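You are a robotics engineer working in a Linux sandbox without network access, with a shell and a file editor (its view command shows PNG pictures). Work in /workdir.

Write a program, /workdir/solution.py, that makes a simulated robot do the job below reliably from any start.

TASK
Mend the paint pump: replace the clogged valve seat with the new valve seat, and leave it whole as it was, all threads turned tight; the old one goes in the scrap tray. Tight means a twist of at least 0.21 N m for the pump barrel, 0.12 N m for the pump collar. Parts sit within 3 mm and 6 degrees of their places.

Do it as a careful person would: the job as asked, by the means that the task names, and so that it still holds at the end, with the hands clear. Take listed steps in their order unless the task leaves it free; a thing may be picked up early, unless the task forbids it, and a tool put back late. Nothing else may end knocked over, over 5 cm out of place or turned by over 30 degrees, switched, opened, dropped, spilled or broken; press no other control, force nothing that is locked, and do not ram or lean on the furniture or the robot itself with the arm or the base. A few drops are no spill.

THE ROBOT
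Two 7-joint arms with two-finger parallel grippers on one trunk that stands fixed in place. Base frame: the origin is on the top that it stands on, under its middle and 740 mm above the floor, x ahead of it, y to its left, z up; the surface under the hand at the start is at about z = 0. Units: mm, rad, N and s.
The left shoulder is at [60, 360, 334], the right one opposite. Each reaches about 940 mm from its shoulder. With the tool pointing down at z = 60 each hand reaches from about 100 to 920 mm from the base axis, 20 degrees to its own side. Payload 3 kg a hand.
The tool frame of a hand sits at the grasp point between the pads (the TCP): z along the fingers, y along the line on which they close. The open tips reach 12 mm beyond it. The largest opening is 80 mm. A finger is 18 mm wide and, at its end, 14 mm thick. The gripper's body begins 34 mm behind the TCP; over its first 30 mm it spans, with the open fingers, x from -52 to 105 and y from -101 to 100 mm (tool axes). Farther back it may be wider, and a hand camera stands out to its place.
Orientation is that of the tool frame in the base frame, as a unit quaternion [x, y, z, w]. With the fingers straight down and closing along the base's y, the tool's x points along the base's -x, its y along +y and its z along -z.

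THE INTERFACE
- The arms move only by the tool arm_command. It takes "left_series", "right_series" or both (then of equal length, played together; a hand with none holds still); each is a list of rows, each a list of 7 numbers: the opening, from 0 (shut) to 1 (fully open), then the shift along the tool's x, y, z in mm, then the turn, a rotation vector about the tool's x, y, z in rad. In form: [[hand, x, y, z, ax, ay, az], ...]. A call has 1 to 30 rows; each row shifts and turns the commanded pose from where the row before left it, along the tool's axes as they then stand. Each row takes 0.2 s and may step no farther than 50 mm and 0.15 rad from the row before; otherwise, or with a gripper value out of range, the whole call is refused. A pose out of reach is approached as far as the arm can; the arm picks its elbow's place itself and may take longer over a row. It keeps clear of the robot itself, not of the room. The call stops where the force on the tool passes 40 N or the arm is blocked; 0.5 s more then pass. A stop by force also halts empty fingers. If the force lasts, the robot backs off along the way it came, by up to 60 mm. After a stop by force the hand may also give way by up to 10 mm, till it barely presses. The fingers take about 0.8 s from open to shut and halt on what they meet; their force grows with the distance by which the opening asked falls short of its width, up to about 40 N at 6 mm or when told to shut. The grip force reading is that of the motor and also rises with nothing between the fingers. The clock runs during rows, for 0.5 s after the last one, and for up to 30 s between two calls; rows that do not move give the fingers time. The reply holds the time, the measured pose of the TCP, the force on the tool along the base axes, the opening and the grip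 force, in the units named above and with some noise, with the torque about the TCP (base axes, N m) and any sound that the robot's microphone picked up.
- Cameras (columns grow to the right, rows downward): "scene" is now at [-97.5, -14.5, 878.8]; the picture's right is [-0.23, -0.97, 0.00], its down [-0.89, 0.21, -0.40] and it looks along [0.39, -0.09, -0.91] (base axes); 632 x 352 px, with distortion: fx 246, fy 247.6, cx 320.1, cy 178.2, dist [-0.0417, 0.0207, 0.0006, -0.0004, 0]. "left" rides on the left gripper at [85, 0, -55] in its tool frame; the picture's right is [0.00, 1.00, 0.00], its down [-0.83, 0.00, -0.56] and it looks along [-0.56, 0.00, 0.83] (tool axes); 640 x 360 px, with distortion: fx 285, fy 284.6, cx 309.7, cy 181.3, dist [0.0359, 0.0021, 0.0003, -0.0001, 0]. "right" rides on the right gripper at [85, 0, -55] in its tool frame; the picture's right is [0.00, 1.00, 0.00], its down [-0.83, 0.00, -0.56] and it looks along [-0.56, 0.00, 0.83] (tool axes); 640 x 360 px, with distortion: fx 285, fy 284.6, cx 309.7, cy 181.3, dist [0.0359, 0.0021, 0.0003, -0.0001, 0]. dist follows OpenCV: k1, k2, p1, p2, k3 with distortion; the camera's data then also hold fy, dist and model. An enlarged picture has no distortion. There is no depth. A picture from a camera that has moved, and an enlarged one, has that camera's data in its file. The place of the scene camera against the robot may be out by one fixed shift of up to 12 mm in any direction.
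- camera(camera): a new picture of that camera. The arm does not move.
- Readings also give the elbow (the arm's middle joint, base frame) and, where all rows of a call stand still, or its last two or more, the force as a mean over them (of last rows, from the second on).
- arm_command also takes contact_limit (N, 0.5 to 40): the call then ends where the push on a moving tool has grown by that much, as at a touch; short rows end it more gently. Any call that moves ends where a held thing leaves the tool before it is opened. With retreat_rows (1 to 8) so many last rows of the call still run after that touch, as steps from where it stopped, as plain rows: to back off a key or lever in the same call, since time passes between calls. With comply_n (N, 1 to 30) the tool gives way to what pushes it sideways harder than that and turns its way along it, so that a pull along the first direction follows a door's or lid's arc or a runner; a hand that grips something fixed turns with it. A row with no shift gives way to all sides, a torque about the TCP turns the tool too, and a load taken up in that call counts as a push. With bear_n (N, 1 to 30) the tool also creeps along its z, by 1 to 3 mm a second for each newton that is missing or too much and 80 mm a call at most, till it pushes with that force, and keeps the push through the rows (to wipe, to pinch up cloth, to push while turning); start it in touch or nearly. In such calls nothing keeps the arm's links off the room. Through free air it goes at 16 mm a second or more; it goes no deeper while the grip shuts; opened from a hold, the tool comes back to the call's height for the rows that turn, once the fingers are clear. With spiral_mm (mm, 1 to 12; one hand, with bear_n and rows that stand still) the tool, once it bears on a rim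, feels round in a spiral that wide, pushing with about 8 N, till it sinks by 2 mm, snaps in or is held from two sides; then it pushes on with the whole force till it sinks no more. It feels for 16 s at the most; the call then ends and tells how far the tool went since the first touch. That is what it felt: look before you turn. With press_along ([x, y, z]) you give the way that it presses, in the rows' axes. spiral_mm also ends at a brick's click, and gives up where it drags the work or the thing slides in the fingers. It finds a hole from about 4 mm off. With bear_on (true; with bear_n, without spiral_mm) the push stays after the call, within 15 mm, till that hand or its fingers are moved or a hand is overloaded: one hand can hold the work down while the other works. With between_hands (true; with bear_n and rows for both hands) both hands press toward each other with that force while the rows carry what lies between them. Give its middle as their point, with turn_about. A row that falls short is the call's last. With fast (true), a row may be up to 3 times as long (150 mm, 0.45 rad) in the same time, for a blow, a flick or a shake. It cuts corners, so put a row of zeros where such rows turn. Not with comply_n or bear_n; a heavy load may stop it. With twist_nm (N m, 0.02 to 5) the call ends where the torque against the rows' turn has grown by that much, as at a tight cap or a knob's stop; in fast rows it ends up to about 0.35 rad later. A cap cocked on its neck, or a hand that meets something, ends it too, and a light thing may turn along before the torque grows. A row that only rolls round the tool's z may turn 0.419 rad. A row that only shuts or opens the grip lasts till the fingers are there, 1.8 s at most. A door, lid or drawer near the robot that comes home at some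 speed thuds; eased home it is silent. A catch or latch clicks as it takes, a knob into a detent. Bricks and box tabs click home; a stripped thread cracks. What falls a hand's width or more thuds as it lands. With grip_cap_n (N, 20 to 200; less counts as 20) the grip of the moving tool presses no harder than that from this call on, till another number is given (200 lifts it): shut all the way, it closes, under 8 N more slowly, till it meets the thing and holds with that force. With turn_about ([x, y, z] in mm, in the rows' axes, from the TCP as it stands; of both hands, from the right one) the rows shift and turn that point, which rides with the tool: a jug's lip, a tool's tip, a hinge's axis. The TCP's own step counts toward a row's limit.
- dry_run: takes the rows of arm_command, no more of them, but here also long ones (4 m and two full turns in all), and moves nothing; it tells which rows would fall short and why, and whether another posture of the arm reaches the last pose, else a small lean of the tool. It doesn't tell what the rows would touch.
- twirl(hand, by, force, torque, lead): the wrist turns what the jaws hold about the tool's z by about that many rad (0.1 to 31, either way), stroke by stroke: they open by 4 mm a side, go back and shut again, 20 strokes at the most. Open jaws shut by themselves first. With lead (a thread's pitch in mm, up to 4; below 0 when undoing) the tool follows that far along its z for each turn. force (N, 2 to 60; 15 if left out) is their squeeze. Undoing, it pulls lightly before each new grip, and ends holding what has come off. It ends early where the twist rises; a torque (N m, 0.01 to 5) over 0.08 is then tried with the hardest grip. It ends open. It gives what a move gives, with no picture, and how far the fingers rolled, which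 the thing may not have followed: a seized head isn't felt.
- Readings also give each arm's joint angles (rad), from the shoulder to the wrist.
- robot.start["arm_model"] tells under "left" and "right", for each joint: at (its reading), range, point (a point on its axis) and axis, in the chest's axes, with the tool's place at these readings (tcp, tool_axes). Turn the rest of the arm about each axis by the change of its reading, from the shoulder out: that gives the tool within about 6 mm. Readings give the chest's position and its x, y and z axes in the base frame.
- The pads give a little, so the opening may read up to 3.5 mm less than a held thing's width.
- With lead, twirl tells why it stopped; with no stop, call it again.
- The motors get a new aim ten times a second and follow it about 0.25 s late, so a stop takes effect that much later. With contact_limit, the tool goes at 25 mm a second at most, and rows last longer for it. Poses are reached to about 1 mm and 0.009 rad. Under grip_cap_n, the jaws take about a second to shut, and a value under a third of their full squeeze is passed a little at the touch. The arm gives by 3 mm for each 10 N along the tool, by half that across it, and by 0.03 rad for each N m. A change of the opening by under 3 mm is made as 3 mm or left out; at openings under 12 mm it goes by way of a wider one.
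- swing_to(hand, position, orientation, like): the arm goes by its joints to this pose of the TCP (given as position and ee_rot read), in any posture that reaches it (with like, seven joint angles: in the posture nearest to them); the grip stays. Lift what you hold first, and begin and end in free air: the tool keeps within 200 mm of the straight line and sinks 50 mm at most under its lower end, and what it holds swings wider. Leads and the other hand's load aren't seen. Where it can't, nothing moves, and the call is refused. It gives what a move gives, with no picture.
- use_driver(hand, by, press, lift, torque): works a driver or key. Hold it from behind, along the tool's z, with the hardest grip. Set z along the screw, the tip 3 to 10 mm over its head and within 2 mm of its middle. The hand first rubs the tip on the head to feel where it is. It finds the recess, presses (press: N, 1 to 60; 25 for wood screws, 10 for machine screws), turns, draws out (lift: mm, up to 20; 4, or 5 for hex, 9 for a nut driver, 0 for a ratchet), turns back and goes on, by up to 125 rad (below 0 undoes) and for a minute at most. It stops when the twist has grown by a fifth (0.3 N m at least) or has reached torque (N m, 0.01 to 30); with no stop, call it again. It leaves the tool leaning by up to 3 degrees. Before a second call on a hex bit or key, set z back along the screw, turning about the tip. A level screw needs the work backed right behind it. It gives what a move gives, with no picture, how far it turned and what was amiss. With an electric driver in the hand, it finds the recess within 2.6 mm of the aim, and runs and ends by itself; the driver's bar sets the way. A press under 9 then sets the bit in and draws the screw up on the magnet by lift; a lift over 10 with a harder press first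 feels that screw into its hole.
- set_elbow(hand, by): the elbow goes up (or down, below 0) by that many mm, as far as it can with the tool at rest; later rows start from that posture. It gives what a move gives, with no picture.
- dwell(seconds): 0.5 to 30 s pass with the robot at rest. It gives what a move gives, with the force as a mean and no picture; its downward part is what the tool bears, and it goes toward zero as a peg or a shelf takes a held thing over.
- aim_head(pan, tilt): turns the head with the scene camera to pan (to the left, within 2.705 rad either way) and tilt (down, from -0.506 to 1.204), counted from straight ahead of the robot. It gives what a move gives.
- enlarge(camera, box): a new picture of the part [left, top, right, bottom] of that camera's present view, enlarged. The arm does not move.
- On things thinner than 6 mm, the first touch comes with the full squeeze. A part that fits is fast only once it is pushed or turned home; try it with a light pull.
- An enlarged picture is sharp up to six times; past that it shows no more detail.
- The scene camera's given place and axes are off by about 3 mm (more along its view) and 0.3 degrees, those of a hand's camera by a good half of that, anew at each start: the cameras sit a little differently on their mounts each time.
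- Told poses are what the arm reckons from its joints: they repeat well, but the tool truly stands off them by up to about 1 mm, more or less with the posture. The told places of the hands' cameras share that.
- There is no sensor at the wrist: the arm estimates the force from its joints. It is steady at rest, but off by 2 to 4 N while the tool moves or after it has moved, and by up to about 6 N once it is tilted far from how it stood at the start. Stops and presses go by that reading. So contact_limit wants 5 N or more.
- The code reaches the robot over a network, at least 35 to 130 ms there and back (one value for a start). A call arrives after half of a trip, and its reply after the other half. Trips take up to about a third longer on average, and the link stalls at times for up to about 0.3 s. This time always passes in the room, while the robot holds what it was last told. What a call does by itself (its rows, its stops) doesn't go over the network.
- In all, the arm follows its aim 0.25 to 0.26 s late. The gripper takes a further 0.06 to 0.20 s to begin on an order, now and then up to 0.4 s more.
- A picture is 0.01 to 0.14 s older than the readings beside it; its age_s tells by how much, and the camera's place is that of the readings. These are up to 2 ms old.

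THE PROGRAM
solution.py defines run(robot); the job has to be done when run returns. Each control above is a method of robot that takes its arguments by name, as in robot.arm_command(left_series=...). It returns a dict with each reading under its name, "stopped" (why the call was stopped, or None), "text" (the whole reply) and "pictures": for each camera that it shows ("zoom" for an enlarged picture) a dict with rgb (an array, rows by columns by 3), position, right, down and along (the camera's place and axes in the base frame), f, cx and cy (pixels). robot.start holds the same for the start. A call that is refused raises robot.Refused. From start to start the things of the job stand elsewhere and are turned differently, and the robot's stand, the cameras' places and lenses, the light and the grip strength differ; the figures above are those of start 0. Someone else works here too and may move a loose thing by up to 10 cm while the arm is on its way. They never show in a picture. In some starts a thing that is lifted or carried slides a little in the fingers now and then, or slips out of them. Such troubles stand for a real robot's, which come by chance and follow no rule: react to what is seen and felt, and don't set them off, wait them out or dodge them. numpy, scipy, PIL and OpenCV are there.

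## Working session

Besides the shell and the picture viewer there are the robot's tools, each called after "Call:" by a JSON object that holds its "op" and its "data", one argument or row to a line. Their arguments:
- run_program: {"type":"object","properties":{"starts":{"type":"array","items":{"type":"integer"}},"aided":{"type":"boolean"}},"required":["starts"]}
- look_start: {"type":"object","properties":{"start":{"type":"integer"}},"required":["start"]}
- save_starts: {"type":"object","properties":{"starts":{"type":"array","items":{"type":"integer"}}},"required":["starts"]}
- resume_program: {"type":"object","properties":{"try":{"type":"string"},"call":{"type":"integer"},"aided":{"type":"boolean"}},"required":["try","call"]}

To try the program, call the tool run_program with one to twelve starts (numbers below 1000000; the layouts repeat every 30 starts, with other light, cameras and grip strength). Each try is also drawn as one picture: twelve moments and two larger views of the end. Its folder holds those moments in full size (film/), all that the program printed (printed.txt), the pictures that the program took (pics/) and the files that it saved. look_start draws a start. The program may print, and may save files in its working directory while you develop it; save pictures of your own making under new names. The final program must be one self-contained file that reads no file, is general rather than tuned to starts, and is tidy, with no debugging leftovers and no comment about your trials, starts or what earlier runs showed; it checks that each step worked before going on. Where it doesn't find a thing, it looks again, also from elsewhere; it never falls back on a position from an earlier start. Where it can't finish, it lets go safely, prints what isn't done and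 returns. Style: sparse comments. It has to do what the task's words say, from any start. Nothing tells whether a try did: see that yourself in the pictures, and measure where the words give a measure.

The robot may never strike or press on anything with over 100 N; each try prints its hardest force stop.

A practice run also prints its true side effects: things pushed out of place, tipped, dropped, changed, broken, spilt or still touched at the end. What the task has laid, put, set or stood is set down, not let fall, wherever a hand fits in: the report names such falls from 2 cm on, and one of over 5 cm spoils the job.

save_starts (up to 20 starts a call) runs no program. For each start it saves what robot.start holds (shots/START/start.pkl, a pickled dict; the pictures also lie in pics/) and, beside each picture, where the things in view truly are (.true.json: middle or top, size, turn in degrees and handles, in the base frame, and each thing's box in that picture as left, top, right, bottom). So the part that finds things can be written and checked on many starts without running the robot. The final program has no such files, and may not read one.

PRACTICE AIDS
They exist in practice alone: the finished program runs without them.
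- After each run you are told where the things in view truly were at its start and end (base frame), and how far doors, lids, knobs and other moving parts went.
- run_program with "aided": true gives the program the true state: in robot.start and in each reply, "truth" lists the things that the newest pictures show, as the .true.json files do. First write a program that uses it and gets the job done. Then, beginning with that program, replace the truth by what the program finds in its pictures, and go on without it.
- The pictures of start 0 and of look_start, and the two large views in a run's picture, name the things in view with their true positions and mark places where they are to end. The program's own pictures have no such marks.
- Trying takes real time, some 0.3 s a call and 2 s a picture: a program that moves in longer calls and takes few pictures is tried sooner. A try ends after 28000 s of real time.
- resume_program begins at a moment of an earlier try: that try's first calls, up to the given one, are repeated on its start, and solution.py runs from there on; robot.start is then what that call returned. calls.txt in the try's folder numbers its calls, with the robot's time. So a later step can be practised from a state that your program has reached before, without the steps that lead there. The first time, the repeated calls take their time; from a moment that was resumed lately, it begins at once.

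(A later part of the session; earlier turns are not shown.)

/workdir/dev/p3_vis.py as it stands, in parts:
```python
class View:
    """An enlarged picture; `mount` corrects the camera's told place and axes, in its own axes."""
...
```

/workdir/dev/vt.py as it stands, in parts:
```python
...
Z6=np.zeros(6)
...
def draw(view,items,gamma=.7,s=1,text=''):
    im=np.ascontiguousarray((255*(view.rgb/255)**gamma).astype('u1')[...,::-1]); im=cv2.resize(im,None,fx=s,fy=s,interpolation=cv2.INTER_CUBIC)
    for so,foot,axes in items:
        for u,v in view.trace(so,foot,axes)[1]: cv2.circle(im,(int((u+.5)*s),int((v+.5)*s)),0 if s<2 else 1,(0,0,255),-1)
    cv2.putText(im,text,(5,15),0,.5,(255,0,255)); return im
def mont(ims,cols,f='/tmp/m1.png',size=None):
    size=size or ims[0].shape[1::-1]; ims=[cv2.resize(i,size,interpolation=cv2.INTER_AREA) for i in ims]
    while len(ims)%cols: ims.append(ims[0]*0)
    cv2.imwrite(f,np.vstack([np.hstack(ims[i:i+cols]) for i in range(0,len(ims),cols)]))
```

```bash
cd /workdir && cat dev/p1_geo.py dev/p2_shape.py dev/p3_vis.py dev/vt.py
```

```text
"""Mend the paint pump: swap the clogged valve seat for the new one.

The barrel comes off with collar, plunger and head still on it. The small parts wait on the
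tub's lid while the seat is changed. Lengths are in mm, angles in rad, in the base frame.
"""
import cv2
import numpy as np
from scipy.spatial.transform import Rotation

UP = np.array([0.0, 0.0, 1.0])
LEVEL = np.eye(3)
TAU = 2 * np.pi


class Failed(Exception):
    """The job cannot go on."""


class Dropped(Exception):
    """What the hand held has left the fingers."""


def norm(v):
    return float(np.linalg.norm(v))


def unit(v):
    return np.asarray(v, float) / norm(v)


def wrap(angle):
    return (angle + np.pi) % TAU - np.pi


def bearing(v):
    return float(np.arctan2(v[1], v[0]))


def toward(angle):
    return np.array([np.cos(angle), np.sin(angle), 0.0])


def at_height(p, z):
    return np.array([p[0], p[1], z], float)


def turn(vector):
    angle = norm(vector)
    if angle < 1e-12:
        return LEVEL
    x, y, z = np.asarray(vector) / angle
    k = np.array([[0, -z, y], [z, 0, -x], [-y, x, 0]])
    return LEVEL + np.sin(angle) * k + (1 - np.cos(angle)) * k @ k


def turn_vector(rotation):
    return Rotation.from_matrix(rotation).as_rotvec()


def lean(axes):
    return float(np.arccos(np.clip(axes[2, 2], -1, 1)))


def tool_down(side, tilt=0.0):
    """Tool axes for a hand that leans toward the bearing `side`, its camera on top."""
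    return turn(UP * side) @ np.diag([-1.0, 1.0, -1.0]) @ turn([0, tilt, 0])


class Solid:
    """A turned shape, from closed (radius, height) profiles that run upward on the outside."""
    GRAIN = 4

    def __init__(self, *profiles):
        self.profiles = [np.array(p, float) for p in profiles]
        self.radius, self.height = np.vstack(self.profiles).max(0)
        size = (np.array([self.height, self.radius]) * self.GRAIN + 6).astype(int)
        body = np.zeros(size, np.uint8)
        for p in self.profiles:
            cv2.fillPoly(body, [np.round((p + [0, 0.5]) * self.GRAIN).astype(np.int32)], 1)
        self.body = cv2.erode(body, np.ones((3, 3), np.uint8)) > 0
        rims = []
        for r, z in np.unique(np.vstack(self.profiles), axis=0):
            a = np.linspace(0, TAU, int(min(5 * r, 100 + r)), endpoint=False)
            c, s = np.cos(a), np.sin(a)
            rims.append(np.c_[r * c, r * s, z + 0 * a, -s, c, 0 * a])
        self.rims = np.vstack(rims)

    def carrying(self, other, height):
        return Solid(*self.profiles, *(p + [0, height] for p in other.profiles))

    def hides(self, points, eye):
        rays = eye - points
        far = np.linalg.norm(rays, axis=1)[:, None]
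        steps = 0.6 + np.linspace(0, 1, 44) ** 1.6 * np.minimum(far, np.hypot(2 * self.radius, self.height))
        p = points[:, None] + (rays / far)[:, None] * steps[..., None]
        rows = np.clip((p[..., 2] + 0.5) * self.GRAIN + 0.5, 0, self.body.shape[0] - 1).astype(int)
        cols = np.minimum(np.hypot(p[..., 0], p[..., 1]) * self.GRAIN + 0.5, self.body.shape[1] - 1)
        return self.body[rows, cols.astype(int)].any(1)

    def outline(self, eye):
        """Points and directions of the rims and flanks that show from `eye`, in the shape's axes."""
        lines = [self.rims]
        for p in self.profiles:
            for (r0, z0), (r1, z1) in zip(p, p[1:]):
                if z1 - z0 < 2:
                    continue
                c = (r0 + (r1 - r0) / (z1 - z0) * (eye[2] - z0)) / max(norm(eye[:2]), 1e-6)
                t = np.linspace(0.1, 0.9, int(min(z1 - z0, 40)))[:, None]
                for side in (1, -1) if abs(c) < 1 else ():
                    out = toward(bearing(eye) + side * np.arccos(c))
                    a, b = out * r0 + UP * z0, out * r1 + UP * z1
                    lines.append(np.c_[a + t * (b - a), np.tile(unit(b - a), (len(t), 1))])
        lines = np.vstack(lines)
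        lines = lines[~self.hides(lines[:, :3], eye)]
        return lines[:, :3], lines[:, 3:]


LID, NECK, BOSS = 124.0, 144.0, 132.0
TUB = Solid([(0, 106), (79, 106), (79, 122), (77, 124), (0, 124)],
            [(0, 124), (22.5, 124), (21.8, 131.5), (0, 131.5)],
            [(8.5, 132), (15, 132), (15, 142), (13, 144), (8.5, 144)])
SEAT = Solid([(5.5, 0), (7, 0), (8, 1), (8, 8), (12.3, 8), (12.3, 11), (9.2, 11), (9.2, 19), (8, 20), (5.5, 20)])
POPPET = Solid([(0, 0), (4, 0), (5, 1), (5, 6), (7.5, 6), (7.5, 16), (5.5, 18), (0, 18)])
CAGE = Solid([(0, 23), (9.7, 23), (9.7, 0), (12.3, 0), (12.3, 25.3), (10.5, 27), (6.7, 27), (6.7, 33), (4.7, 35), (0, 35)])
SPRING = Solid([(8.3, 0), (10, 0), (10, 30), (8.3, 30)])
BARREL = Solid([(0, 12), (15.5, 12), (15.5, 0), (19, 0), (19, 82), (0, 82)],
               [(0, 82), (21.7, 82), (21.7, 98), (0, 98)])
HEAD = Solid([(0, 0), (15, 0), (15, 24), (18, 24), (18, 28), (0, 28)])


class View:
    """An enlarged picture; `mount` corrects the camera's told place and axes, in its own axes."""

    def __init__(self, picture, mount):
        self.rgb = np.asarray(picture['rgb'], np.float32)
        self.f, self.centre = picture['f'], np.array([picture['cx'], picture['cy']])
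        self.told = np.array(picture['position'], float)
        u, _, vt = np.linalg.svd(np.array([picture[k] for k in ('right', 'down', 'along')], float).T)
        self.told_axes = u @ vt
        self.size = np.array(self.rgb.shape[1::-1])
        self.soft = cv2.GaussianBlur(np.sqrt(self.rgb + 12), (0, 0), 1.0)
        self.fields = {}
        self.remount(mount)

    def remount(self, mount):
        self.eye = self.told + self.told_axes @ mount[:3]
        self.axes = self.told_axes @ turn(mount[3:])
        return self

    def project(self, points):
        p = (points - self.eye) @ self.axes
        return self.centre + self.f * p[..., :2] / np.maximum(p[..., 2:], 1.0)

    def on_level(self, pixels, z):
        xy = (np.asarray(pixels, float) - self.centre) / self.f
        rays = np.concatenate([xy, np.ones_like(xy[..., :1])], -1) @ self.axes.T
        return self.eye + rays * (z - self.eye[2]) / np.minimum(rays[..., 2:], -1e-3)

    def scale(self, point):
        return self.f / max((point - self.eye) @ self.axes[:, 2], 1.0)

    def shows(self, pixels, margin=2):
        return ((pixels > margin) & (pixels < self.size - 1 - margin)).all(-1)

    def colours(self, points):
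        return pick(self.rgb, self.project(points))

    def field(self, blur):
        """Direction of the edges as a doubled angle, of length near 1 on a clear edge."""
        blur = max(1.0, 2 ** (round(2 * np.log2(blur)) / 2))
        if blur not in self.fields:
            image = cv2.GaussianBlur(self.soft, (0, 0), 0.6 * blur)
            gx, gy = cv2.Sobel(image, -1, 1, 0), cv2.Sobel(image, -1, 0, 1)
            xx, yy, xy = (gx * gx).sum(2), (gy * gy).sum(2), (gx * gy).sum(2)
            floor = 6 * np.median(xx + yy) + 0.6 / blur ** 2
            self.fields[blur] = np.dstack([xx - yy, 2 * xy]) / (xx + yy + floor)[..., None]
        return self.fields[blur]

    def trace(self, solid, foot, axes, skip=None):
        """The visible outline: points in the shape's axes, their pixels and the normals there."""
        local, along = solid.outline((self.eye - foot) @ axes)
        points = local @ axes.T + foot
        pixels = self.project(points)
        d = self.project(points + 0.05 * along @ axes.T) - pixels
        normals = d[:, ::-1] * [1, -1] / (np.linalg.norm(d, axis=1)[:, None] + 1e-9)
        keep = self.shows(pixels) & ((points - self.eye) @ self.axes[:, 2] > 5)
        if skip:
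            keep &= ~skip(points)
        return local[keep], pixels[keep], normals[keep]

    def match(self, solid, foot, axes, shifts=np.zeros((1, 3)), slack=0.0, skip=None):
        """How well the outline lies on edges (at most 1), for each shift of the shape."""
        local, pixels, n = self.trace(solid, foot, axes, skip)
        if len(local) < 20:
            return np.zeros(len(shifts))
        every = 1 + len(local) * len(shifts) // 250000
        points, n = (local @ axes.T + foot)[::every], n[::every]
        field = self.field(max(1.0, slack * self.scale(points.mean(0))))
        found = pick(field, self.project(points + shifts[:, None]))
        return (found * np.c_[n[:, 0] ** 2 - n[:, 1] ** 2, 2 * n[:, 0] * n[:, 1]]).sum(2).mean(1)

    def edges(self, pixels, normals, reach):
        """Offset of the nearest clear edge along each normal, and how far it can be trusted."""
        t = np.arange(-np.ceil(reach) - 2, np.ceil(reach) + 2.1, 0.5)
        along = normals[:, ::-1] * [1, -1]
        line = pixels[:, None] + normals[:, None] * t[:, None]
        line = sum(pick(self.soft, line + k * along[:, None]) for k in (-1.5, 0, 1.5)) / 3
        rise = np.linalg.norm(line[:, 4:] - line[:, :-4], axis=2)
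        t = t[2:-2]
        peak = (rise[:, 1:-1] >= rise[:, :-2]) & (rise[:, 1:-1] > rise[:, 2:])
        merit = peak * np.sqrt(rise[:, 1:-1]) * np.exp(-(t[1:-1] / reach) ** 2)
        i, k = np.arange(len(pixels)), merit.argmax(1) + 1
        a, b, c = rise[i, k - 1], rise[i, k], rise[i, k + 1]
        offset = t[k] + 0.25 * np.clip((c - a) / np.maximum(2 * b - a - c, 1e-6), -1, 1)
        return offset, peak.any(1) * b ** 2 / (b ** 2 + 0.5 ** 2)


def pick(image, pixels):
    flat = pixels.reshape(-1, 2).astype(np.float32)
    padded = np.pad(flat, ((0, -len(flat) % 256), (0, 0))).reshape(-1, 256, 2)
    values = cv2.remap(image, padded, None, cv2.INTER_LINEAR)
    return values.reshape(-1, *image.shape[2:])[:len(flat)].reshape(pixels.shape[:-1] + image.shape[2:])


def fit(scene, spread, reaches=(1.2, 0.8, 0.5, 0.35, 0.35), skip=None):
    """Find the x, near 0 within `spread`, that lays the outlines of scene(x) on the edges.

    scene(x) yields (view, solid, foot, axes).
    """
    spread = np.array(spread, float)
    x = np.zeros(len(spread))
    for reach in reaches:
        traces, gaps, trust = [], [], []
        for view, solid, foot, axes in scene(x):
            local, pixels, normals = view.trace(solid, foot, axes, skip)
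            traces.append((local, pixels, normals))
            if len(local):
                span = np.clip(reach * view.scale(foot + axes @ local.mean(0)), 1.5, 14)
                offset, weight = view.edges(pixels, normals, span)
                gaps.append(offset)
                trust.append(np.c_[weight, np.full(len(local), 0.35 * span)])
        if not gaps:
            break
        gaps, (weight, width) = np.concatenate(gaps), np.vstack(trust).T
        slope = np.array([np.concatenate([
            ((view.project(local @ axes.T + foot) - pixels) * normals).sum(1)
            for (view, _, foot, axes), (local, pixels, normals) in zip(scene(x + d), traces)])
            for d in np.diag(spread) * 0.01]).T * 100
        step = np.zeros(len(x))
        for k in range(6):
            w = 0.3 * weight / width ** 2 / (1 + ((gaps - slope @ step) / (width * (1 + (k < 2)))) ** 2) ** 2
            step = np.linalg.solve(slope.T * w @ slope + np.eye(len(x)), slope.T * w @ gaps - x / spread)
        x = x + step * spread
    return x


def disc(radius, step):
    r = np.arange(-int(radius / step), int(radius / step) + 1) * step
    grid = np.stack(np.meshgrid(r, r, [0.0]), -1).reshape(-1, 3)
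    return grid[np.linalg.norm(grid, axis=1) <= radius]


def place(view, solid, foot, radius, axes=LEVEL):
    """Best level shift of a shape within `radius`: its foot and how well it matches there."""
    while radius > 0.8:
        step = max(0.35, radius / 14)
        shifts = disc(radius, step)
        foot = foot + shifts[view.match(solid, foot, axes, shifts, slack=0.6 * step).argmax()]
        radius = 2 * step
    x = fit(lambda x: [(view, solid, foot + [*x, 0], axes)], [1, 1], (0.7, 0.45, 0.35))
    foot = foot + [*x, 0]
    return foot, view.match(solid, foot, axes)[0]


import pickle,glob,json,sys,time
exec(''.join(open(f'/workdir/dev/{n}.py').read() for n in ('p1_geo','p2_shape','p3_vis')))
np.set_printoptions(precision=2,suppress=True,linewidth=200)
Z6=np.zeros(6)
def loadpic(f):
    c=json.load(open(f[:-3]+'json')); c['rgb']=cv2.imread(f)[...,::-1]; return c
def draw(view,items,gamma=.7,s=1,text=''):
    im=np.ascontiguousarray((255*(view.rgb/255)**gamma).astype('u1')[...,::-1]); im=cv2.resize(im,None,fx=s,fy=s,interpolation=cv2.INTER_CUBIC)
    for so,foot,axes in items:
        for u,v in view.trace(so,foot,axes)[1]: cv2.circle(im,(int((u+.5)*s),int((v+.5)*s)),0 if s<2 else 1,(0,0,255),-1)
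    cv2.putText(im,text,(5,15),0,.5,(255,0,255)); return im
def mont(ims,cols,f='/tmp/m1.png',size=None):
    size=size or ims[0].shape[1::-1]; ims=[cv2.resize(i,size,interpolation=cv2.INTER_AREA) for i in ims]
    while len(ims)%cols: ims.append(ims[0]*0)
    cv2.imwrite(f,np.vstack([np.hstack(ims[i:i+cols]) for i in range(0,len(ims),cols)]))
```

```bash
cd /workdir && cat dev/a1base.py; echo ------; cat dev/e11.py
```

```text
import numpy as np, time, pickle
from scipy.spatial.transform import Rotation as Rot
np.set_printoptions(precision=2, suppress=True, linewidth=200)
def log(*a):
    with open('log.txt','a') as f: print(*a,file=f)
DOWN = np.diag([-1., 1, -1]); UP=np.array([0,0,1.])
def turn(axis, angle):
    x,y,z=axis
    K=np.array([[0,-z,y],[z,0,-x],[-y,x,0]])
    return np.eye(3)+np.sin(angle)*K+(1-np.cos(angle))*K@K
def down(yaw=0., tilt=0.):
    return turn(UP,yaw)@DOWN@turn((0,1,0),tilt)
class Fail(Exception): pass
def block(x,y,z,step=14):
    g=[np.linspace(a,b,max(2,int(np.ceil((b-a)/step))+1)) for a,b in (x,y,z)]
    P=np.stack(np.meshgrid(*g),-1).reshape(-1,3)
    return P[((P==P.min(0))|(P==P.max(0))).any(1)]
BODY=np.vstack([block((-24,24),(-101,101),(-100,-34)),block((-52,-24),(-16,16),(-80,-38)),block((24,102),(-20,20),(-85,-42))])
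def hand_points(w):
    f=np.vstack([block((-9,9),(w/2,w/2+14),(-10,12),9),block((-10,10),(w/2+4,w/2+28),(-34,-14),10)])
    return np.vstack([BODY,f,f*[1,-1,1]])
class Cyl:
    def __init__(s,xy,r,top): s.xy=np.array(xy[:2],float); s.r=r; s.top=top
    def dist(s,P):
        a=np.hypot(P[:,0]-s.xy[0],P[:,1]-s.xy[1])-s.r; b=P[:,2]-s.top
        return np.hypot(np.maximum(a,0),np.maximum(b,0))+np.minimum(np.maximum(a,b),0)
class Box:
    def __init__(s,xy,yaw,half,top,tent=False): s.xy=np.array(xy[:2],float); s.yaw=yaw; s.half=half; s.top=top; s.tent=tent
    def dist(s,P):
        L=np.abs((P[:,:2]-s.xy)@turn(UP,s.yaw)[:2,:2])
        d=np.c_[L-s.half,P[:,2]-s.top]
        if s.tent: d[:,1]=(L[:,1]-s.half[1]*(1-P[:,2]/s.top))*s.top/np.hypot(s.top,s.half[1])-4
        return np.linalg.norm(np.maximum(d,0),axis=1)+np.minimum(d.max(1),0)
class Arm:
    def __init__(s, robot, side):
        s.robot=robot; s.side=side; s.take(robot.start); s.g=1.; s.sync()
        m=robot.start['arm_model'][side]; c=np.array(robot.start['chest position'])
        s.at=np.array(m['at']); s.rng=np.array(m['range']); s.pt=np.array(m['point'])+c; s.ax=np.array(m['axis']); s.ax/=np.linalg.norm(s.ax,axis=1)[:,None]
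        s.tcp=np.array(m['tcp'])+c; s.R0=np.array(m['tool_axes']).T; s.sign=s.ax[0,2]
    def fk(s,q):
        R=np.eye(3); t=np.zeros(3); P=[];A=[]
        for i in range(7):
            P.append(R@s.pt[i]+t); A.append(R@s.ax[i])
            Ri=turn(s.ax[i],q[i]-s.at[i]); t=t+R@(s.pt[i]-Ri@s.pt[i]); R=R@Ri
        return R@s.tcp+t,R@s.R0,np.array(P),np.array(A)
    def ik(s,p,R):
        az=np.arctan2(*(p-s.pt[0])[1::-1]); yaw=np.arctan2(R[1,1],R[0,1])-np.pi/2; mid=s.rng[6].mean()
        q=np.array([s.sign*az,0.2,0,2.3,0,0.7,(s.sign*(az-yaw)-mid+np.pi)%(2*np.pi)+mid-np.pi]); free=[0,1,3,4,5,6]
        for it in range(30):
            t,Q,P,A=s.fk(q)
            e=np.r_[(p-t)/300,Rot.from_matrix(R@Q.T).as_rotvec()]
            if np.linalg.norm(e)<3e-4:
                return q if (q>s.rng[:,0]+0.05).all() and (q<s.rng[:,1]-0.05).all() and q[3]>0.9 else None
            J=np.vstack([np.cross(A,t-P).T/300,A.T])[:,free]
            d=J.T@np.linalg.solve(J@J.T+1e-4*np.eye(6),e)
            q[free]+=d*min(1,0.5/np.abs(d).max())
    def sync(s): s.cp=s.p.copy(); s.cR=s.R.copy()
    def take(s,r):
        s.r=r
        s.p=np.array(r[s.side+'_position'],float); s.R=Rot.from_quat(r[s.side+'_ee_rot']).as_matrix()
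        s.w=r[s.side+'_grip_width']; s.f=np.array(r[s.side+'_force']); s.t=np.array(r[s.side+'_ft_torque']); s.q=np.array(r[s.side+'_joint angles'])
        return r
    def show(s,tag=''):
        yaw=np.degrees(np.arctan2(-s.R[1,0],-s.R[0,0]))
        extra=[l[:110] for l in s.r['text'].split('\n') if not l.startswith(('left_','right_','chest','head pan','time_s','left joints','right joints'))]
        log(f"[{tag}] t={s.r['time_s']} p={s.p} yaw={yaw:.1f} z={np.degrees(s.R[:2,2]).round(1)} w={s.w} f={s.f} tz={s.t[2]} q3={s.q[2]:.2f} {extra or ''}")
    def cmd(s,rows,**kw):
        r=s.take(s.robot.arm_command(**{s.side+'_series':[[float(v) for v in r] for r in rows]},**kw))
        for w in rows:
            s.cp=s.cp+s.cR@np.array(w[1:4],float); s.cR=s.cR@Rot.from_rotvec(w[4:7]).as_matrix()
        if r['stopped'] or 'bear_n' in kw or 'comply_n' in kw: s.sync()
        return r
    def line(s,p,R=None,step=30,**kw):
        R=s.cR if R is None else R
        d=np.array(p,float)-s.cp; rv=Rot.from_matrix(s.cR.T@R).as_rotvec()
        n=max(1,int(np.ceil(max(np.linalg.norm(d)/step,np.linalg.norm(rv)/0.14))))
        rows=[[s.g,*((s.cR@Rot.from_rotvec(rv*i/n).as_matrix()).T@d/n),*(rv/n)] for i in range(n)]
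        for i in range(0,n,30):
            if s.cmd(rows[i:i+30],**kw)['stopped']: return False
        return True
    def settle(s,p,R,tol=0.4):
        for i in range(4):
            e=np.array(p)-s.p; er=Rot.from_matrix(R@s.R.T).as_rotvec()
            if np.linalg.norm(e[:2])<tol and abs(e[2])<2*tol and np.linalg.norm(er)<0.012: break
            s.line(s.cp+e*0.7,Rot.from_rotvec(er*0.5).as_matrix()@s.cR)
    def swing(s,p,R,q=None):
        q=s.ik(p,R) if q is None else q
        s.take(s.robot.swing_to(hand=s.side,position=[float(v) for v in p],orientation=Rot.from_matrix(R).as_quat().tolist(),like=q.tolist()))
        s.cp=np.array(p,float); s.cR=R
        if s.r['stopped']: s.sync(); s.show('swing stopped')
    def grip(s,w,**kw):
        s.g=min(1.,w/80)
        return s.cmd([[s.g,0,0,0,0,0,0]],**kw)
    def roll(s,by,lead=0,rate=0.4,**kw):
        n=int(np.ceil(abs(by)/rate))
        return s.cmd([[s.g,0,0,by/n*lead/2/np.pi,0,0,by/n]]*n,**kw)
    def gap(s,q,w,obs):
        p,R,P,A=s.fk(q)
        pts=hand_points(w)@R.T+p
        C=np.array([p-R[:,2]*135,P[6],P[5],*(P[5]+(P[3]-P[5])*k for k in (.25,.5,.75))]); rad=np.array([62,58,62,62,62,62])
        return min(min(o.dist(pts).min(),(o.dist(C)-rad).min()) for o in obs)
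#          foot height radius tcp width
PARTS={'head':(256,28,60,16,30,'pump head'),'collar':(214,16,22,14,44,'pump collar'),'plunger':(204,64,13,51,12,'pump plunger'),'barrel':(132,92,20,73,38,'pump barrel'),
 'spring':(174,30,10,24,20,'spring'),'cage':(147,35,13,21,25,'poppet cage'),'poppet':(150,18,8,19.5,16,'steel poppet'),'old':(136,20,13,24.5,18,'clogged valve seat'),'new':(136,20,13,24.5,18,'valve seat')}
ORDER=['old','poppet','cage','spring','barrel','plunger','collar','head']
class Job:
    def __init__(s,robot):
        s.robot=robot; s.a=Arm(robot,'right'); s.l=Arm(robot,'left'); s.T={}; s.note(robot.start)
        s.stack=list(ORDER); s.loose={}
    def note(s,r):
        for o in r.get('truth',[]):
            old=s.T.get(o['name'])
            s.T[o['name']]=o
        return {o['name']:o for o in r.get('truth',[])}
    def obstacles(s,skip=None):
        o=[Cyl(s.axis,79,122),Cyl(s.axis,20,144),Cyl((0,0),68,50),Cyl((0,0),42,900),Cyl((60,360),115,420),s.leaflet,s.tray]
        o+=[Cyl(s.axis,PARTS[n][2],PARTS[n][0]+PARTS[n][1]) for n in s.stack if n!=skip]
        o+=[Cyl(p,PARTS[n][2],p[2]+PARTS[n][1]) for n,p in s.loose.items() if n!=skip]
        return o
    def top(s): return max([144]+[PARTS[n][0]+PARTS[n][1] for n in s.stack])
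    def travel(s,p,R,held=None):
        a=s.a; p=np.array(p,float); obs=s.obstacles()
        extra=None
        if held:
            r=PARTS[held][2]; extra=block((-20,60 if held=='head' else r),(-min(r,20),min(r,20)),(0,PARTS[held][3]),10)
        def free(q0,q1):
            for k in np.linspace(0,1,14)[1:-1]:
                q=q0+(q1-q0)*k
                if a.gap(q,a.w,obs)<2: return False
                if held:
                    t,Q,_,_=a.fk(q)
                    if min(o.dist(extra@Q.T+t).min() for o in obs)<5: return False
            return True
        for z in (0,*range(int(max(a.cp[2],p[2])),460,25)):
            way=[(np.r_[a.cp[:2],z],a.cR)]*int(z>a.cp[2]+3)+[(np.r_[p[:2],z],R)]*int(z>p[2]+3)+[(p,R)]
            qs=[a.q]+[a.ik(*w) for w in way]
            if all(q is not None for q in qs) and all(free(u,v) for u,v in zip(qs,qs[1:])):
                for w,q in zip(way,qs[1:]):
                    a.swing(*w,q); s.check(held)
                return
        raise Fail(f'no way to {p}')
    def check(s,held):
        if held and s.a.w<PARTS[held][4]-5:
            s.a.show('DROPPED '+held); log('since lift',s.a.r['time_s']-s.t0); raise Fail('dropped '+held)
    def grasps(s,foot,n,obs,tilts=(0,),R0=None):
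        best=None
        for tilt in tilts:
            for yaw in np.radians(np.arange(-90,270,15)):
                R=down(yaw,tilt); p=foot+UP*PARTS[n][3]
                qs=[s.a.ik(p+UP*h,R) for h in (0,60,220)]
                if any(q is None for q in qs): continue
                g=min(s.a.gap(q,PARTS[n][4]+20,obs) for q in qs)
                sc=min(g,22)-abs(yaw-np.pi/2)*4-abs(tilt)*30
                if g>4 and (best is None or sc>best[0]): best=(sc,R)
        return best
    def spot(s,n):
        best=None; obs=s.obstacles(); H=PARTS[n][1]
        cands=[np.r_[s.axis+r*np.array([np.cos(t),np.sin(t)]),0] for r in (150,180,220,260,300) for t in np.radians(np.arange(0,360,15))]
        for c in cands:
            d=min(o.dist((c+UP*5)[None])[0] for o in obs)
            if d<PARTS[n][2]+25 or c[1]<-380: continue
            me=Cyl(c,PARTS[n][2],H)
            if any(s.a.gap(q,45,[me])<15 for q in s.reserved): continue
            b=s.grasps(c,n,obs)
            if b:
                sc=b[0]-np.linalg.norm(c[:2]-s.axis)*0.1
                if best is None or sc>best[0]: best=(sc,c,b[1])
            if best and best[0]>22-np.linalg.norm(c[:2]-s.axis)*0.1-6: break
        log('spot',n,best[:2])
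        return best[1:]
    def lower(s,z,held):
        a=s.a
        a.line(np.r_[a.cp[:2],z-4],step=1.5,contact_limit=6); s.check(held)
        return a.p[2]-z
    def lift_off(s,n,R=None):
        a=s.a; foot,h,r,tcp,w,_=PARTS[n]; R=down(np.pi/2)
        p=np.r_[s.axis,foot+tcp]
        a.grip(w+20)
        s.travel(np.r_[s.axis,s.top()+25],R)
        a.line(p); a.settle(p,R); a.grip(0,grip_cap_n=200); a.show('grip '+n)
        s.raise_(n)
    def raise_(s,n):
        a=s.a; s.stack.remove(n); s.t0=a.r['time_s']
        a.line(np.r_[s.axis,s.top()+PARTS[n][3]+(22 if n=='head' else 12)],step=10); s.check(n); a.show('lifted')
    def park(s,n,c,R):
        a=s.a; tcp=PARTS[n][3]
        s.travel(c+UP*(tcp+35),R,n)
        a.line(c+UP*(tcp+5),step=12); s.check(n)
        e=s.lower(c[2]+tcp,n); a.show(f'parked {n} dz={e:.1f}'); log('   held',a.r['time_s']-s.t0)
        a.grip(PARTS[n][4]+20); a.line(c+UP*(PARTS[n][1]+35)); s.loose[n]=c; s.rot[n]=R
    def fetch(s,n):
        a=s.a; foot,h,r,tcp,w,name=PARTS[n]; a.grip(w+20)
        for k in range(3):
            c=s.loose[n]; R=s.rot.get(n)
            if R is None: R=s.grasps(c,n,s.obstacles(n),(0,0.15,0.3,-0.15,-0.3,-0.5))[1]
            s.travel(c+UP*(h+40),R)
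            o=s.note(s.robot.camera(camera='right')).get(name)
            if o is None:
                o=s.note(s.robot.camera(camera='scene')).get(name); log('not seen by hand',o)
                if o is None: raise Fail('lost '+n)
            now=np.r_[o['centre'][:2],c[2]]
            if n=='head': t=np.radians(o['yaw']); now[:2]-=20.7*np.array([np.cos(t),np.sin(t)])
            if np.linalg.norm(now-c)<2.5 and o['tilt']<10: break
            log('MOVED',n,c,o); s.loose[n]=now
            if o['tilt']>10: raise Fail('tipped')
            s.rot[n]=down(np.radians(o['yaw']+180)) if n=='head' else None
        p=c+UP*tcp; a.line(p); a.settle(p,R); a.grip(0); a.show('grip '+n); del s.loose[n]; s.t0=a.r['time_s']
        a.line(p+UP*30,step=12); s.check(n)
        return turn(UP,np.pi/2-(np.arctan2(R[1,1],R[0,1])-np.pi/2))@R
    def insert(s,n,R,rest=0):
        a=s.a; foot,h,r,tcp,w,name=PARTS[n]
        entry=s.top()
        s.travel(np.r_[s.axis,entry+tcp+12],R,n)
        p=np.r_[s.axis,entry+tcp+2.5]; a.line(p,step=8); a.settle(p,R); s.check(n)
        o=s.note(s.robot.camera(camera='right')).get(name); log('   in hand',o and (o['centre'],o['tilt'],o['yaw']),a.p)
        if n=='barrel':
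            a.line(np.r_[a.cp[:2],foot+tcp+16],step=4,contact_limit=8); a.show('over stack')
        if n=='collar':
            a.line(np.r_[a.cp[:2],foot+tcp+16],step=3,contact_limit=8); a.show('over rod')
        if n=='head':
            a.line(np.r_[a.cp[:2],foot+tcp-8],step=1.5,contact_limit=22); e=a.p[2]-foot-tcp
        else: e=s.lower(foot+tcp+rest,n)
        a.show(f'inserted {n} dz={e:.1f}'); log('   held',a.r['time_s']-s.t0); s.stack.append(n)
    def leave(s,n):
        a=s.a; a.grip(PARTS[n][4]+20); a.line(np.r_[s.axis,s.top()+25])
        o=s.note(s.robot.camera(camera='right')).get(PARTS[n][5]); log('   now',n,o and (o['centre'],o['tilt'],o['yaw']))
    def unscrew(s,n,strokes):
        a=s.a; foot,h,r,tcp,w,_=PARTS[n]; a.grip(w+20); S=4.4
        q=a.ik(np.r_[s.axis,230],down(0)); mid=q[6]-a.rng[6].mean(); R=down(mid-S/2)
        s.travel(np.r_[s.axis,s.top()+25],down(np.pi/2)); a.swing(a.cp,down(mid)); a.roll(S/2)
        for k in range(9):
            rise=k*S*3/2/np.pi
            p=np.r_[s.axis,max(235,foot+tcp+rise) if n=='collar' else foot+tcp+rise]; a.line(p,R); a.settle(p,R,0.6); a.grip(0)
            s.t0=a.r['time_s']
            if k==0: a.roll(-0.4,3,0.1); a.roll(-S+0.4,3)
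            else: a.roll(-S,3)
            a.show('unscrew'); s.check(n)
            if k+1>=strokes:
                z=a.p[2]; a.line(a.cp+UP*3,step=1.5); a.show('pull')
                if a.p[2]-z>2 and a.f[2]>-5: break
                a.line(a.cp-UP*3)
            a.grip(w+20); a.roll(S)
        s.raise_(n)
    def screw(s,n,torque):
        a=s.a; foot,h,r,tcp,w,name=PARTS[n]; S=4.4
        q=a.ik(np.r_[s.axis,230],down(0)); mid=q[6]-a.rng[6].mean(); R=down(mid+S/2)
        z=a.p[2]; by=mid+S/2-np.pi/2
        a.roll(-by); a.show('back')
        for k in range(8):
            a.line(a.cp-UP*1.0)
            r=a.roll(S,3,0.3,twist_nm=0.25); a.show('screw'); 
            o=s.note(s.robot.camera(camera='right')).get(name); log('   now',n,o and (o['centre'],o['tilt'],o['yaw']))
            if r['stopped'] or o['foot_top_z'][0]<=foot+2: break
            a.grip(w+20); z=max(a.p[2],238.5) if n=='collar' else a.p[2]
            a.roll(-S); p=np.r_[s.axis,z]; a.line(p,R); a.settle(p,R,0.6); a.grip(0)
        a.grip(w+20); p=np.r_[s.axis,237 if n=='collar' else foot+tcp]; a.line(p); a.line(p,down(np.pi/2)); a.settle(p,down(np.pi/2))
        a.take(s.robot.twirl(hand='right',by=6.,force=30,torque=torque,lead=3)); a.sync(); a.show('twirl'); a.g=a.w/80
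        a.line(a.cp,down(np.pi/2))
    def run(s):
        a=s.a; s.rot={}
        s.l.swing(np.array([250,520,450.]),down(0))
        s.axis=np.array(s.T['pump collar']['centre'][:2])
        L=s.T['leaflet']; s.leaflet=Box(L['centre'],np.radians(L['yaw']),(210,97),265,True)
        L=s.T['pump scrap']; s.tray=Box(L['top'],np.radians(L['yaw']),(65,50),28)
        for dy in (0,-150,150):
            if 'valve seat' in s.T: break
            s.travel(np.r_[s.axis+[100,dy],400],down(np.pi/2)); s.note(s.robot.camera(camera='right'))
        s.loose['new']=np.r_[s.T['valve seat']['centre'][:2],0]
        b=s.grasps(s.loose['new'],'new',s.obstacles('new'),(0,0.15,0.3,-0.15,-0.3,-0.5)); log('new',s.loose['new'],b and b[0])
        s.reserved=[a.ik(s.loose['new']+UP*24,b[1])]
        best=None
        for u in (-35,0,35):
            for v in (-20,0,20):
                c=np.r_[s.tray.xy,4]+turn(UP,s.tray.yaw)@[u,v,0]
                b=s.grasps(c,'old',[o for o in s.obstacles() if o is not s.tray],(0,0.15,0.3))
                if b and (best is None or b[0]-np.hypot(u,v)*0.1>best[0]): best=(b[0]-np.hypot(u,v)*0.1,c,b[1])
        log('tray',best and best[:2]); scrap=best[1:]; s.reserved.append(a.ik(best[1]+UP*24,best[2]))
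        lid={'spring':np.radians(200),'cage':np.radians(-20),'poppet':np.radians(90)}
        for n in ORDER[::-1]:
            if n=='old': c,R=scrap
            elif n in lid: c=np.r_[s.axis+52*np.array([np.cos(lid[n]),np.sin(lid[n])]),122]; R=down(lid[n]%np.pi+ (np.pi if n=='spring' else 0)) if n!='poppet' else down(np.pi/2); R=down(np.pi/2) if n=='poppet' else down(np.radians(20 if n=='spring' else 160))
            else: c,R=s.spot(n)
            if n in ('collar','barrel'): s.unscrew(n,4 if n=='collar' else 6)
            else: s.lift_off(n)
            tray=s.tray
            if n=='old': s.tray=Cyl((0,0),1,1)
            s.park(n,c,R); s.tray=tray
        for n in ['new']+ORDER[1:]:
            R=s.fetch(n)
            s.insert(n,R,{'barrel':8,'collar':4}.get(n,0))
            if n in ('collar','barrel'): s.screw(n,0.3 if n=='barrel' else 0.18)
            s.leave(n)
        s.travel(np.r_[s.axis+[0,-200],400],down(np.pi/2))
------
def ik7(k,p,R,q,n=80):
    q=np.array(q,float); mid=k.rng.mean(1); half=(k.rng[:,1]-k.rng[:,0])/2
    for it in range(n):
        t,Q,P,A=k.fk(q)
        e=np.r_[(p-t)/300,Rot.from_matrix(R@Q.T).as_rotvec()]
        J=np.vstack([np.cross(A,t-P).T/300,A.T]); Ji=J.T@np.linalg.inv(J@J.T+1e-4*np.eye(6))
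        u=(q-mid)/half
        d=Ji@e+(np.eye(7)-Ji@J)@(-0.5*u**5)*(it<n-8)
        q+=d*min(1,0.4/np.abs(d).max())
    return q if np.linalg.norm(e)<2e-3 else None

def run(robot):
    j=Job(robot); a=j.l; l=j.a; ax=np.array([350,99.7]); th=np.radians(65)
    l.swing(np.array([350,-560,450.]),down(0))
    def look(zoom=False):
        T=j.note(robot.camera(camera='left')); log('     ',[(n,T[n]['centre'],T[n]['yaw'],T[n]['tilt']) for n in T if 'tilt' in T[n] and n!='leaflet'])
        if zoom: robot.enlarge(camera='left',box=[160,60,480,240])
    def pose(psi,z,back=0,ax=ax):
        R=down(np.radians(psi),th); return np.r_[ax,z]-R[:,2]*(3+back),R
    def orbit(p0,p1,z0,z1,back=0,**kw):
        n=int(np.ceil(abs(p1-p0)/8.4)); rows=[]; cp,cR=a.cp,a.cR
        for k in range(1,n+1):
            p,R=pose(p0+(p1-p0)*k/n,z0+(z1-z0)*k/n,back)
            rows.append([a.g,*(cR.T@(p-cp)),*Rot.from_matrix(cR.T@R).as_rotvec()]); cp,cR=p,R
        a.cmd(rows,**kw); a.show('orbit'); log('   q',a.q,'err',a.p-cp)
    z=198; A,B=-140,-10; S=(B-A)/360*3
    p,R=pose(-40,z,50); q=ik7(a,p+UP*150,R,[0.73,0.45,0,1.91,0,1.91,0]); a.grip(56)
    a.swing(p+UP*150,R,q); a.line(p); a.show('near'); look(True)
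    a.line(*pose(-40,z)); orbit(-40,A,z,z)
    for k in range(14):
        p,R=pose(A,z); a.line(p,R); a.grip(0); a.show('grip')
        orbit(A,B,z,z+S); look(k%4==0)
        if k>=7:
            z0=a.p[2]; a.line(a.cp+UP*3,step=1.5); a.show('pull')
            if a.p[2]-z0>2 and a.f[2]>-5: break
            a.line(a.cp-UP*3)
        a.grip(56); orbit(B,A,z+S,z)
    zt=z+S; look(True)
    a.line(pose(B,zt+30)[0],step=8); a.show('lift'); look(True)
    a.line(pose(B,zt+72)[0],step=8); a.show('lift'); look(True)
    c=np.array([380,330.]); foot=144.
    a.line(pose(B,zt+72,0,c)[0]); a.line(pose(B,zt-foot+8,0,c)[0]); a.line(pose(B,zt-foot-6,0,c)[0],step=1.5,contact_limit=6); a.show('parked'); look(True)
    zp=a.p[2]-pose(B,0)[0][2]
    a.grip(56); a.line(pose(B,zp,60,c)[0]); look(True); robot.enlarge(camera='scene',box=[130,60,330,200])
```

```bash
cd /workdir && cat shots/0/pics/000_scene.true.json | head -c 4000; ls shots/0 shots/0/pics runs/018_start38 | head -40; nproc; free -g
```

```text
{"time_s": 0.0, "things": [{"name": "valve seat", "centre": [371.0, -109.0, 10.0], "size": [25.0, 25.0, 20.0], "yaw": 58.0, "tilt": 0, "foot_top_z": [0.0, 20.0], "box": [315, 156, 321, 162]}, {"name": "pump barrel", "centre": [350.0, 100.0, 178.0], "size": [39.0, 39.0, 92.0], "yaw": -90.0, "tilt": 0, "foot_top_z": [132.0, 224.0], "box": [250, 148, 266, 165]}, {"name": "pump collar", "centre": [350.0, 100.0, 222.0], "size": [44.0, 44.0, 16.0], "yaw": -90.0, "tilt": 0, "foot_top_z": [214.0, 230.0], "box": [246, 139, 262, 153]}, {"name": "pump head", "centre": [350.0, 79.0, 270.0], "size": [77.0, 36.0, 28.0], "yaw": -90.0, "tilt": 0, "foot_top_z": [256.0, 284.0], "box": [242, 129, 270, 144]}, {"name": "pump scrap", "top": [188.0, -114.0, 4.0], "size": [124.0, 94.0], "yaw": -144.0}, {"name":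 "leaflet", "centre": [615.0, 11.0, 133.0], "size": [420.0, 193.0, 265.0], "yaw": -88.0, "tilt": 0, "foot_top_z": [0.0, 265.0], "box": [205, 49, 331, 146]}, {"name": "paint tub", "centre": [350.0, 100.0, 72.0], "size": [158.0, 158.0, 144.0], "yaw": -90.0, "tilt": 0, "foot_top_z": [0.0, 144.0], "box": [238, 142, 285, 191]}]}runs/018_start38:
calls.txt
film
film.png
log.txt
pics
printed.txt
shots.pkl
solution.py

shots/0:
pics
start.pkl

shots/0/pics:
000_left.json
000_left.png
000_left.true.json
000_right.json
000_right.png
000_right.true.json
000_scene.json
000_scene.png
000_scene.true.json
2
               total        used        free      shared  buff/cache   available
Mem:               3           0           3           0           0           3
Swap:              0           0           0
```

View /workdir/start0/pics/000_scene.png

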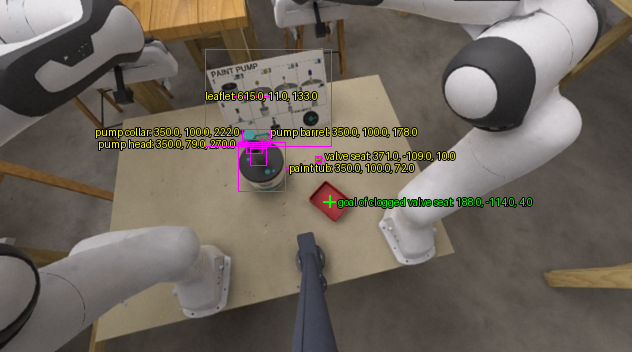

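```bash
cd /workdir && cat > /tmp/t0.py <<'E'
exec(open('/workdir/dev/vt.py').read())
S=pickle.load(open('runs/018_start38/shots.pkl','rb'))
for i,s in enumerate(S):
    p=s['pic']; print(i,s['tag'],round(p['f']),np.array(s['p']),[ (t['name'][-6:],t['centre'],t['tilt']) for t in s['truth'] if 'tilt' in t and t['name']!='leaflet'][:2] if i in(0,20) else '')
E
python3 /tmp/t0.py; cat /tmp/t1.py | head -40; diff runs/018_start38/solution.py dev/a1.py | head -60
```

```text
0 stack head 501 [349.5 100.5 308.5] [('e seat', [272.0, -28.0, 10.0], 0), ('barrel', [350.0, 100.0, 178.0], 0)]
1 stack collar 595 [351.1  99.6 292.3] 
2 stack plunger 563 [350.2  99.6 293.1] 
3 stack barrel 548 [350.6 100.  249.2] 
4 stack spring 508 [349.7  99.7 229.4] 
5 stack cage 513 [349.7  99.8 206.7] 
6 stack poppet 487 [349.6  99.6 193.3] 
7 stack old 494 [350.4  99.7 181.5] 
8 loose new 781 [272.2 -28.2  60.3] 
9 gripped new 626 [272.  -28.3  24.3] 
10 over new 489 [349.4  99.9 170.8] 
11 after new 508 [350.8  99.8 181.6] 
12 loose poppet 799 [349.4 152.  179.7] 
13 gripped poppet 620 [350.2 151.4 141.9] 
14 over poppet 480 [349.9 100.2 177.7] 
15 after poppet 526 [349.3  99.7 193.2] 
16 loose cage 845 [398.9  81.6 197.5] 
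17 gripped cage 581 [399.   81.9 143.2] 
18 over cage 465 [350.3  99.9 191.3] 
19 after cage 523 [349.6  99.5 207.6] 
20 loose spring 825 [301.1  82.1 191.8] [('e seat', [350.0, 100.0, 146.0], 0), ('t cage', [351.0, 101.0, 165.0], 0)]
21 gripped spring 609 [300.8  81.8 145.8] 
22 over spring 482 [350.2  99.7 208.1] 
23 after spring 523 [350.3  99.7 229.3] 
24 loose barrel 460 [477.3 227.8 132. ] 
25 gripped barrel 456 [477.4 227.1  73.3] 
26 over barrel 586 [349.9 100.2 279.6] 
27 after barrel 521 [350.1  99.9 249.1] 
28 loose plunger 613 [205.4  61.6 104.4] 
29 gripped plunger 614 [205.3  61.1  50.6] 
30 over plunger 541 [350.  100.1 277. ] 
31 after plunger 524 [349.6  99.4 293. ] 
32 loose collar 799 [303.6 273.6  56.2] 
33 gripped collar 591 [303.5 273.6  13.7] 
34 over collar 463 [349.7 100.1 284.7] 
35 after collar 521 [349.9 100.2 292.8] 
36 loose head 825 [193.6 189.9  67.7] 
37 gripped head 575 [194.2 189.9  16.4] 
38 over head 455 [350.2 100.  286.1] 
39 after head 523 [350.4 100.  309.9] 
exec(open('/workdir/dev/vt.py').read())
S={s['tag']:s for s in pickle.load(open('runs/018_start38/shots.pkl','rb'))}
ims=[]
for tag,so,z in (('loose new',SEAT,0),('after new',TUB.carrying(SEAT,136),0),('loose poppet',POPPET,124),('loose cage',CAGE,124),('stack spring',TUB.carrying(SEAT,136).carrying(CAGE,147).carrying(SPRING,174),0),('stack collar',TUB.carrying(BARREL,132),0)):
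    s=S[tag]; v=View(s['pic'],Z6); t=time.time(); f,sc=place(v,so,at_height(s['P'],z),8); print(tag,f,s['P'],sc,time.time()-t)
    ims.append(draw(v,[(so,f,LEVEL)],s=2)[:,300:980])
mont(ims,3)
109c109
<         s.stack=list(ORDER); s.loose={}; s.shots=[]
---
>         s.stack=list(ORDER); s.loose={}
115,121d114
<     def snap(s,tag,P,half=45):
<         a=s.a; L=a.R.T@(np.array(P,float)-a.p)-[85,0,-55]; x,y,z=L[1],L@[-.83,0,-.56],L@[-.56,0,.83]
<         u,v,h=310+285*x/z,181+285*y/z,min(179,max(30,285*half/z)); w=h*16/9
<         u,v=np.clip(u,w,640-w),np.clip(v,h,360-h)
<         r=s.robot.enlarge(camera='right',box=[int(u-w),int(v-h),int(u+w),int(v+h)])
<         s.shots.append(dict(tag=tag,pic=r['pictures']['zoom'],truth=r.get('truth'),p=a.p,R=a.R,w=a.w,P=P))
<         pickle.dump(s.shots,open('shots.pkl','wb'))
187c180
<         s.snap('stack '+n,np.r_[s.axis,foot+h/2]); a.line(p); a.settle(p,R); a.grip(0,grip_cap_n=200); a.show('grip '+n)
---
>         a.line(p); a.settle(p,R); a.grip(0,grip_cap_n=200); a.show('grip '+n)
214c207
<         s.snap('loose '+n,c+UP*h/2,max(30,h*.7)); p=c+UP*tcp; a.line(p); a.settle(p,R); a.grip(0); a.show('grip '+n); s.snap('gripped '+n,c+UP*h/2,max(30,h*.5)); del s.loose[n]; s.t0=a.r['time_s']
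---
>         p=c+UP*tcp; a.line(p); a.settle(p,R); a.grip(0); a.show('grip '+n); del s.loose[n]; s.t0=a.r['time_s']
222c215
<         s.snap('over '+n,np.r_[s.axis,entry+h/3],40); o={t['name']:t for t in s.shots[-1]['truth']}.get(name); log('   in hand',o and (o['centre'],o['tilt'],o['yaw']),a.p)
---
>         o=s.note(s.robot.camera(camera='right')).get(name); log('   in hand',o and (o['centre'],o['tilt'],o['yaw']),a.p)
233c226
<         s.snap('after '+n,np.r_[s.axis,s.top()-20]); o={t['name']:t for t in s.shots[-1]['truth']}.get(PARTS[n][5]); log('   now',n,o and (o['centre'],o['tilt'],o['yaw']))
---
>         o=s.note(s.robot.camera(camera='right')).get(PARTS[n][5]); log('   now',n,o and (o['centre'],o['tilt'],o['yaw']))
237c230
<         s.travel(np.r_[s.axis,s.top()+25],down(np.pi/2)); s.snap('stack '+n,np.r_[s.axis,foot+h*.7]); a.swing(a.cp,down(mid)); a.roll(S/2)
---
>         s.travel(np.r_[s.axis,s.top()+25],down(np.pi/2)); a.swing(a.cp,down(mid)); a.roll(S/2)
256d248
<         left=S
259c251
<             r=a.roll(left,3); last=left; a.show('screw'); 
---
>             r=a.roll(S,3,0.3,twist_nm=0.25); a.show('screw'); 
261,263c253
<             rest=np.radians((o['yaw']+90)%360); rest+=2*np.pi*round((o['foot_top_z'][0]-foot)/3-rest/2/np.pi)
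<             if rest<0.15: break
<             left=min(S,rest)
---
>             if r['stopped'] or o['foot_top_z'][0]<=foot+2: break
265,266c255,258
<             a.roll(-last); p=np.r_[s.axis,z]; a.line(p,R); a.settle(p,R,0.6); a.grip(0)
<         a.grip(w+20); a.line(np.r_[s.axis,s.top()+25]); a.swing(a.cp,down(np.pi/2))
---
>             a.roll(-S); p=np.r_[s.axis,z]; a.line(p,R); a.settle(p,R,0.6); a.grip(0)
>         a.grip(w+20); p=np.r_[s.axis,237 if n=='collar' else foot+tcp]; a.line(p); a.line(p,down(np.pi/2)); a.settle(p,down(np.pi/2))
>         a.take(s.robot.twirl(hand='right',by=6.,force=30,torque=torque,lead=3)); a.sync(); a.show('twirl'); a.g=a.w/80
>         a.line(a.cp,down(np.pi/2))
305c297
<     except (Fail,robot.Refused) as e:
---
>     except Fail as e:
```

```bash
cd /workdir && cat > /tmp/t0.py <<'E'
exec(open('/workdir/dev/vt.py').read())
S={s['tag']:s for s in pickle.load(open('runs/018_start38/shots.pkl','rb'))}
ims=[draw(View(S[t]['pic'],Z6),[],text=t)[:,110:530] for t in ('stack head','stack spring','stack poppet','stack old','loose new','gripped new','over new','gripped poppet','over poppet','loose cage','gripped cage','over cage')]
mont(ims,4)
E
python3 /tmp/t0.py
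```

```text
(no output)
```

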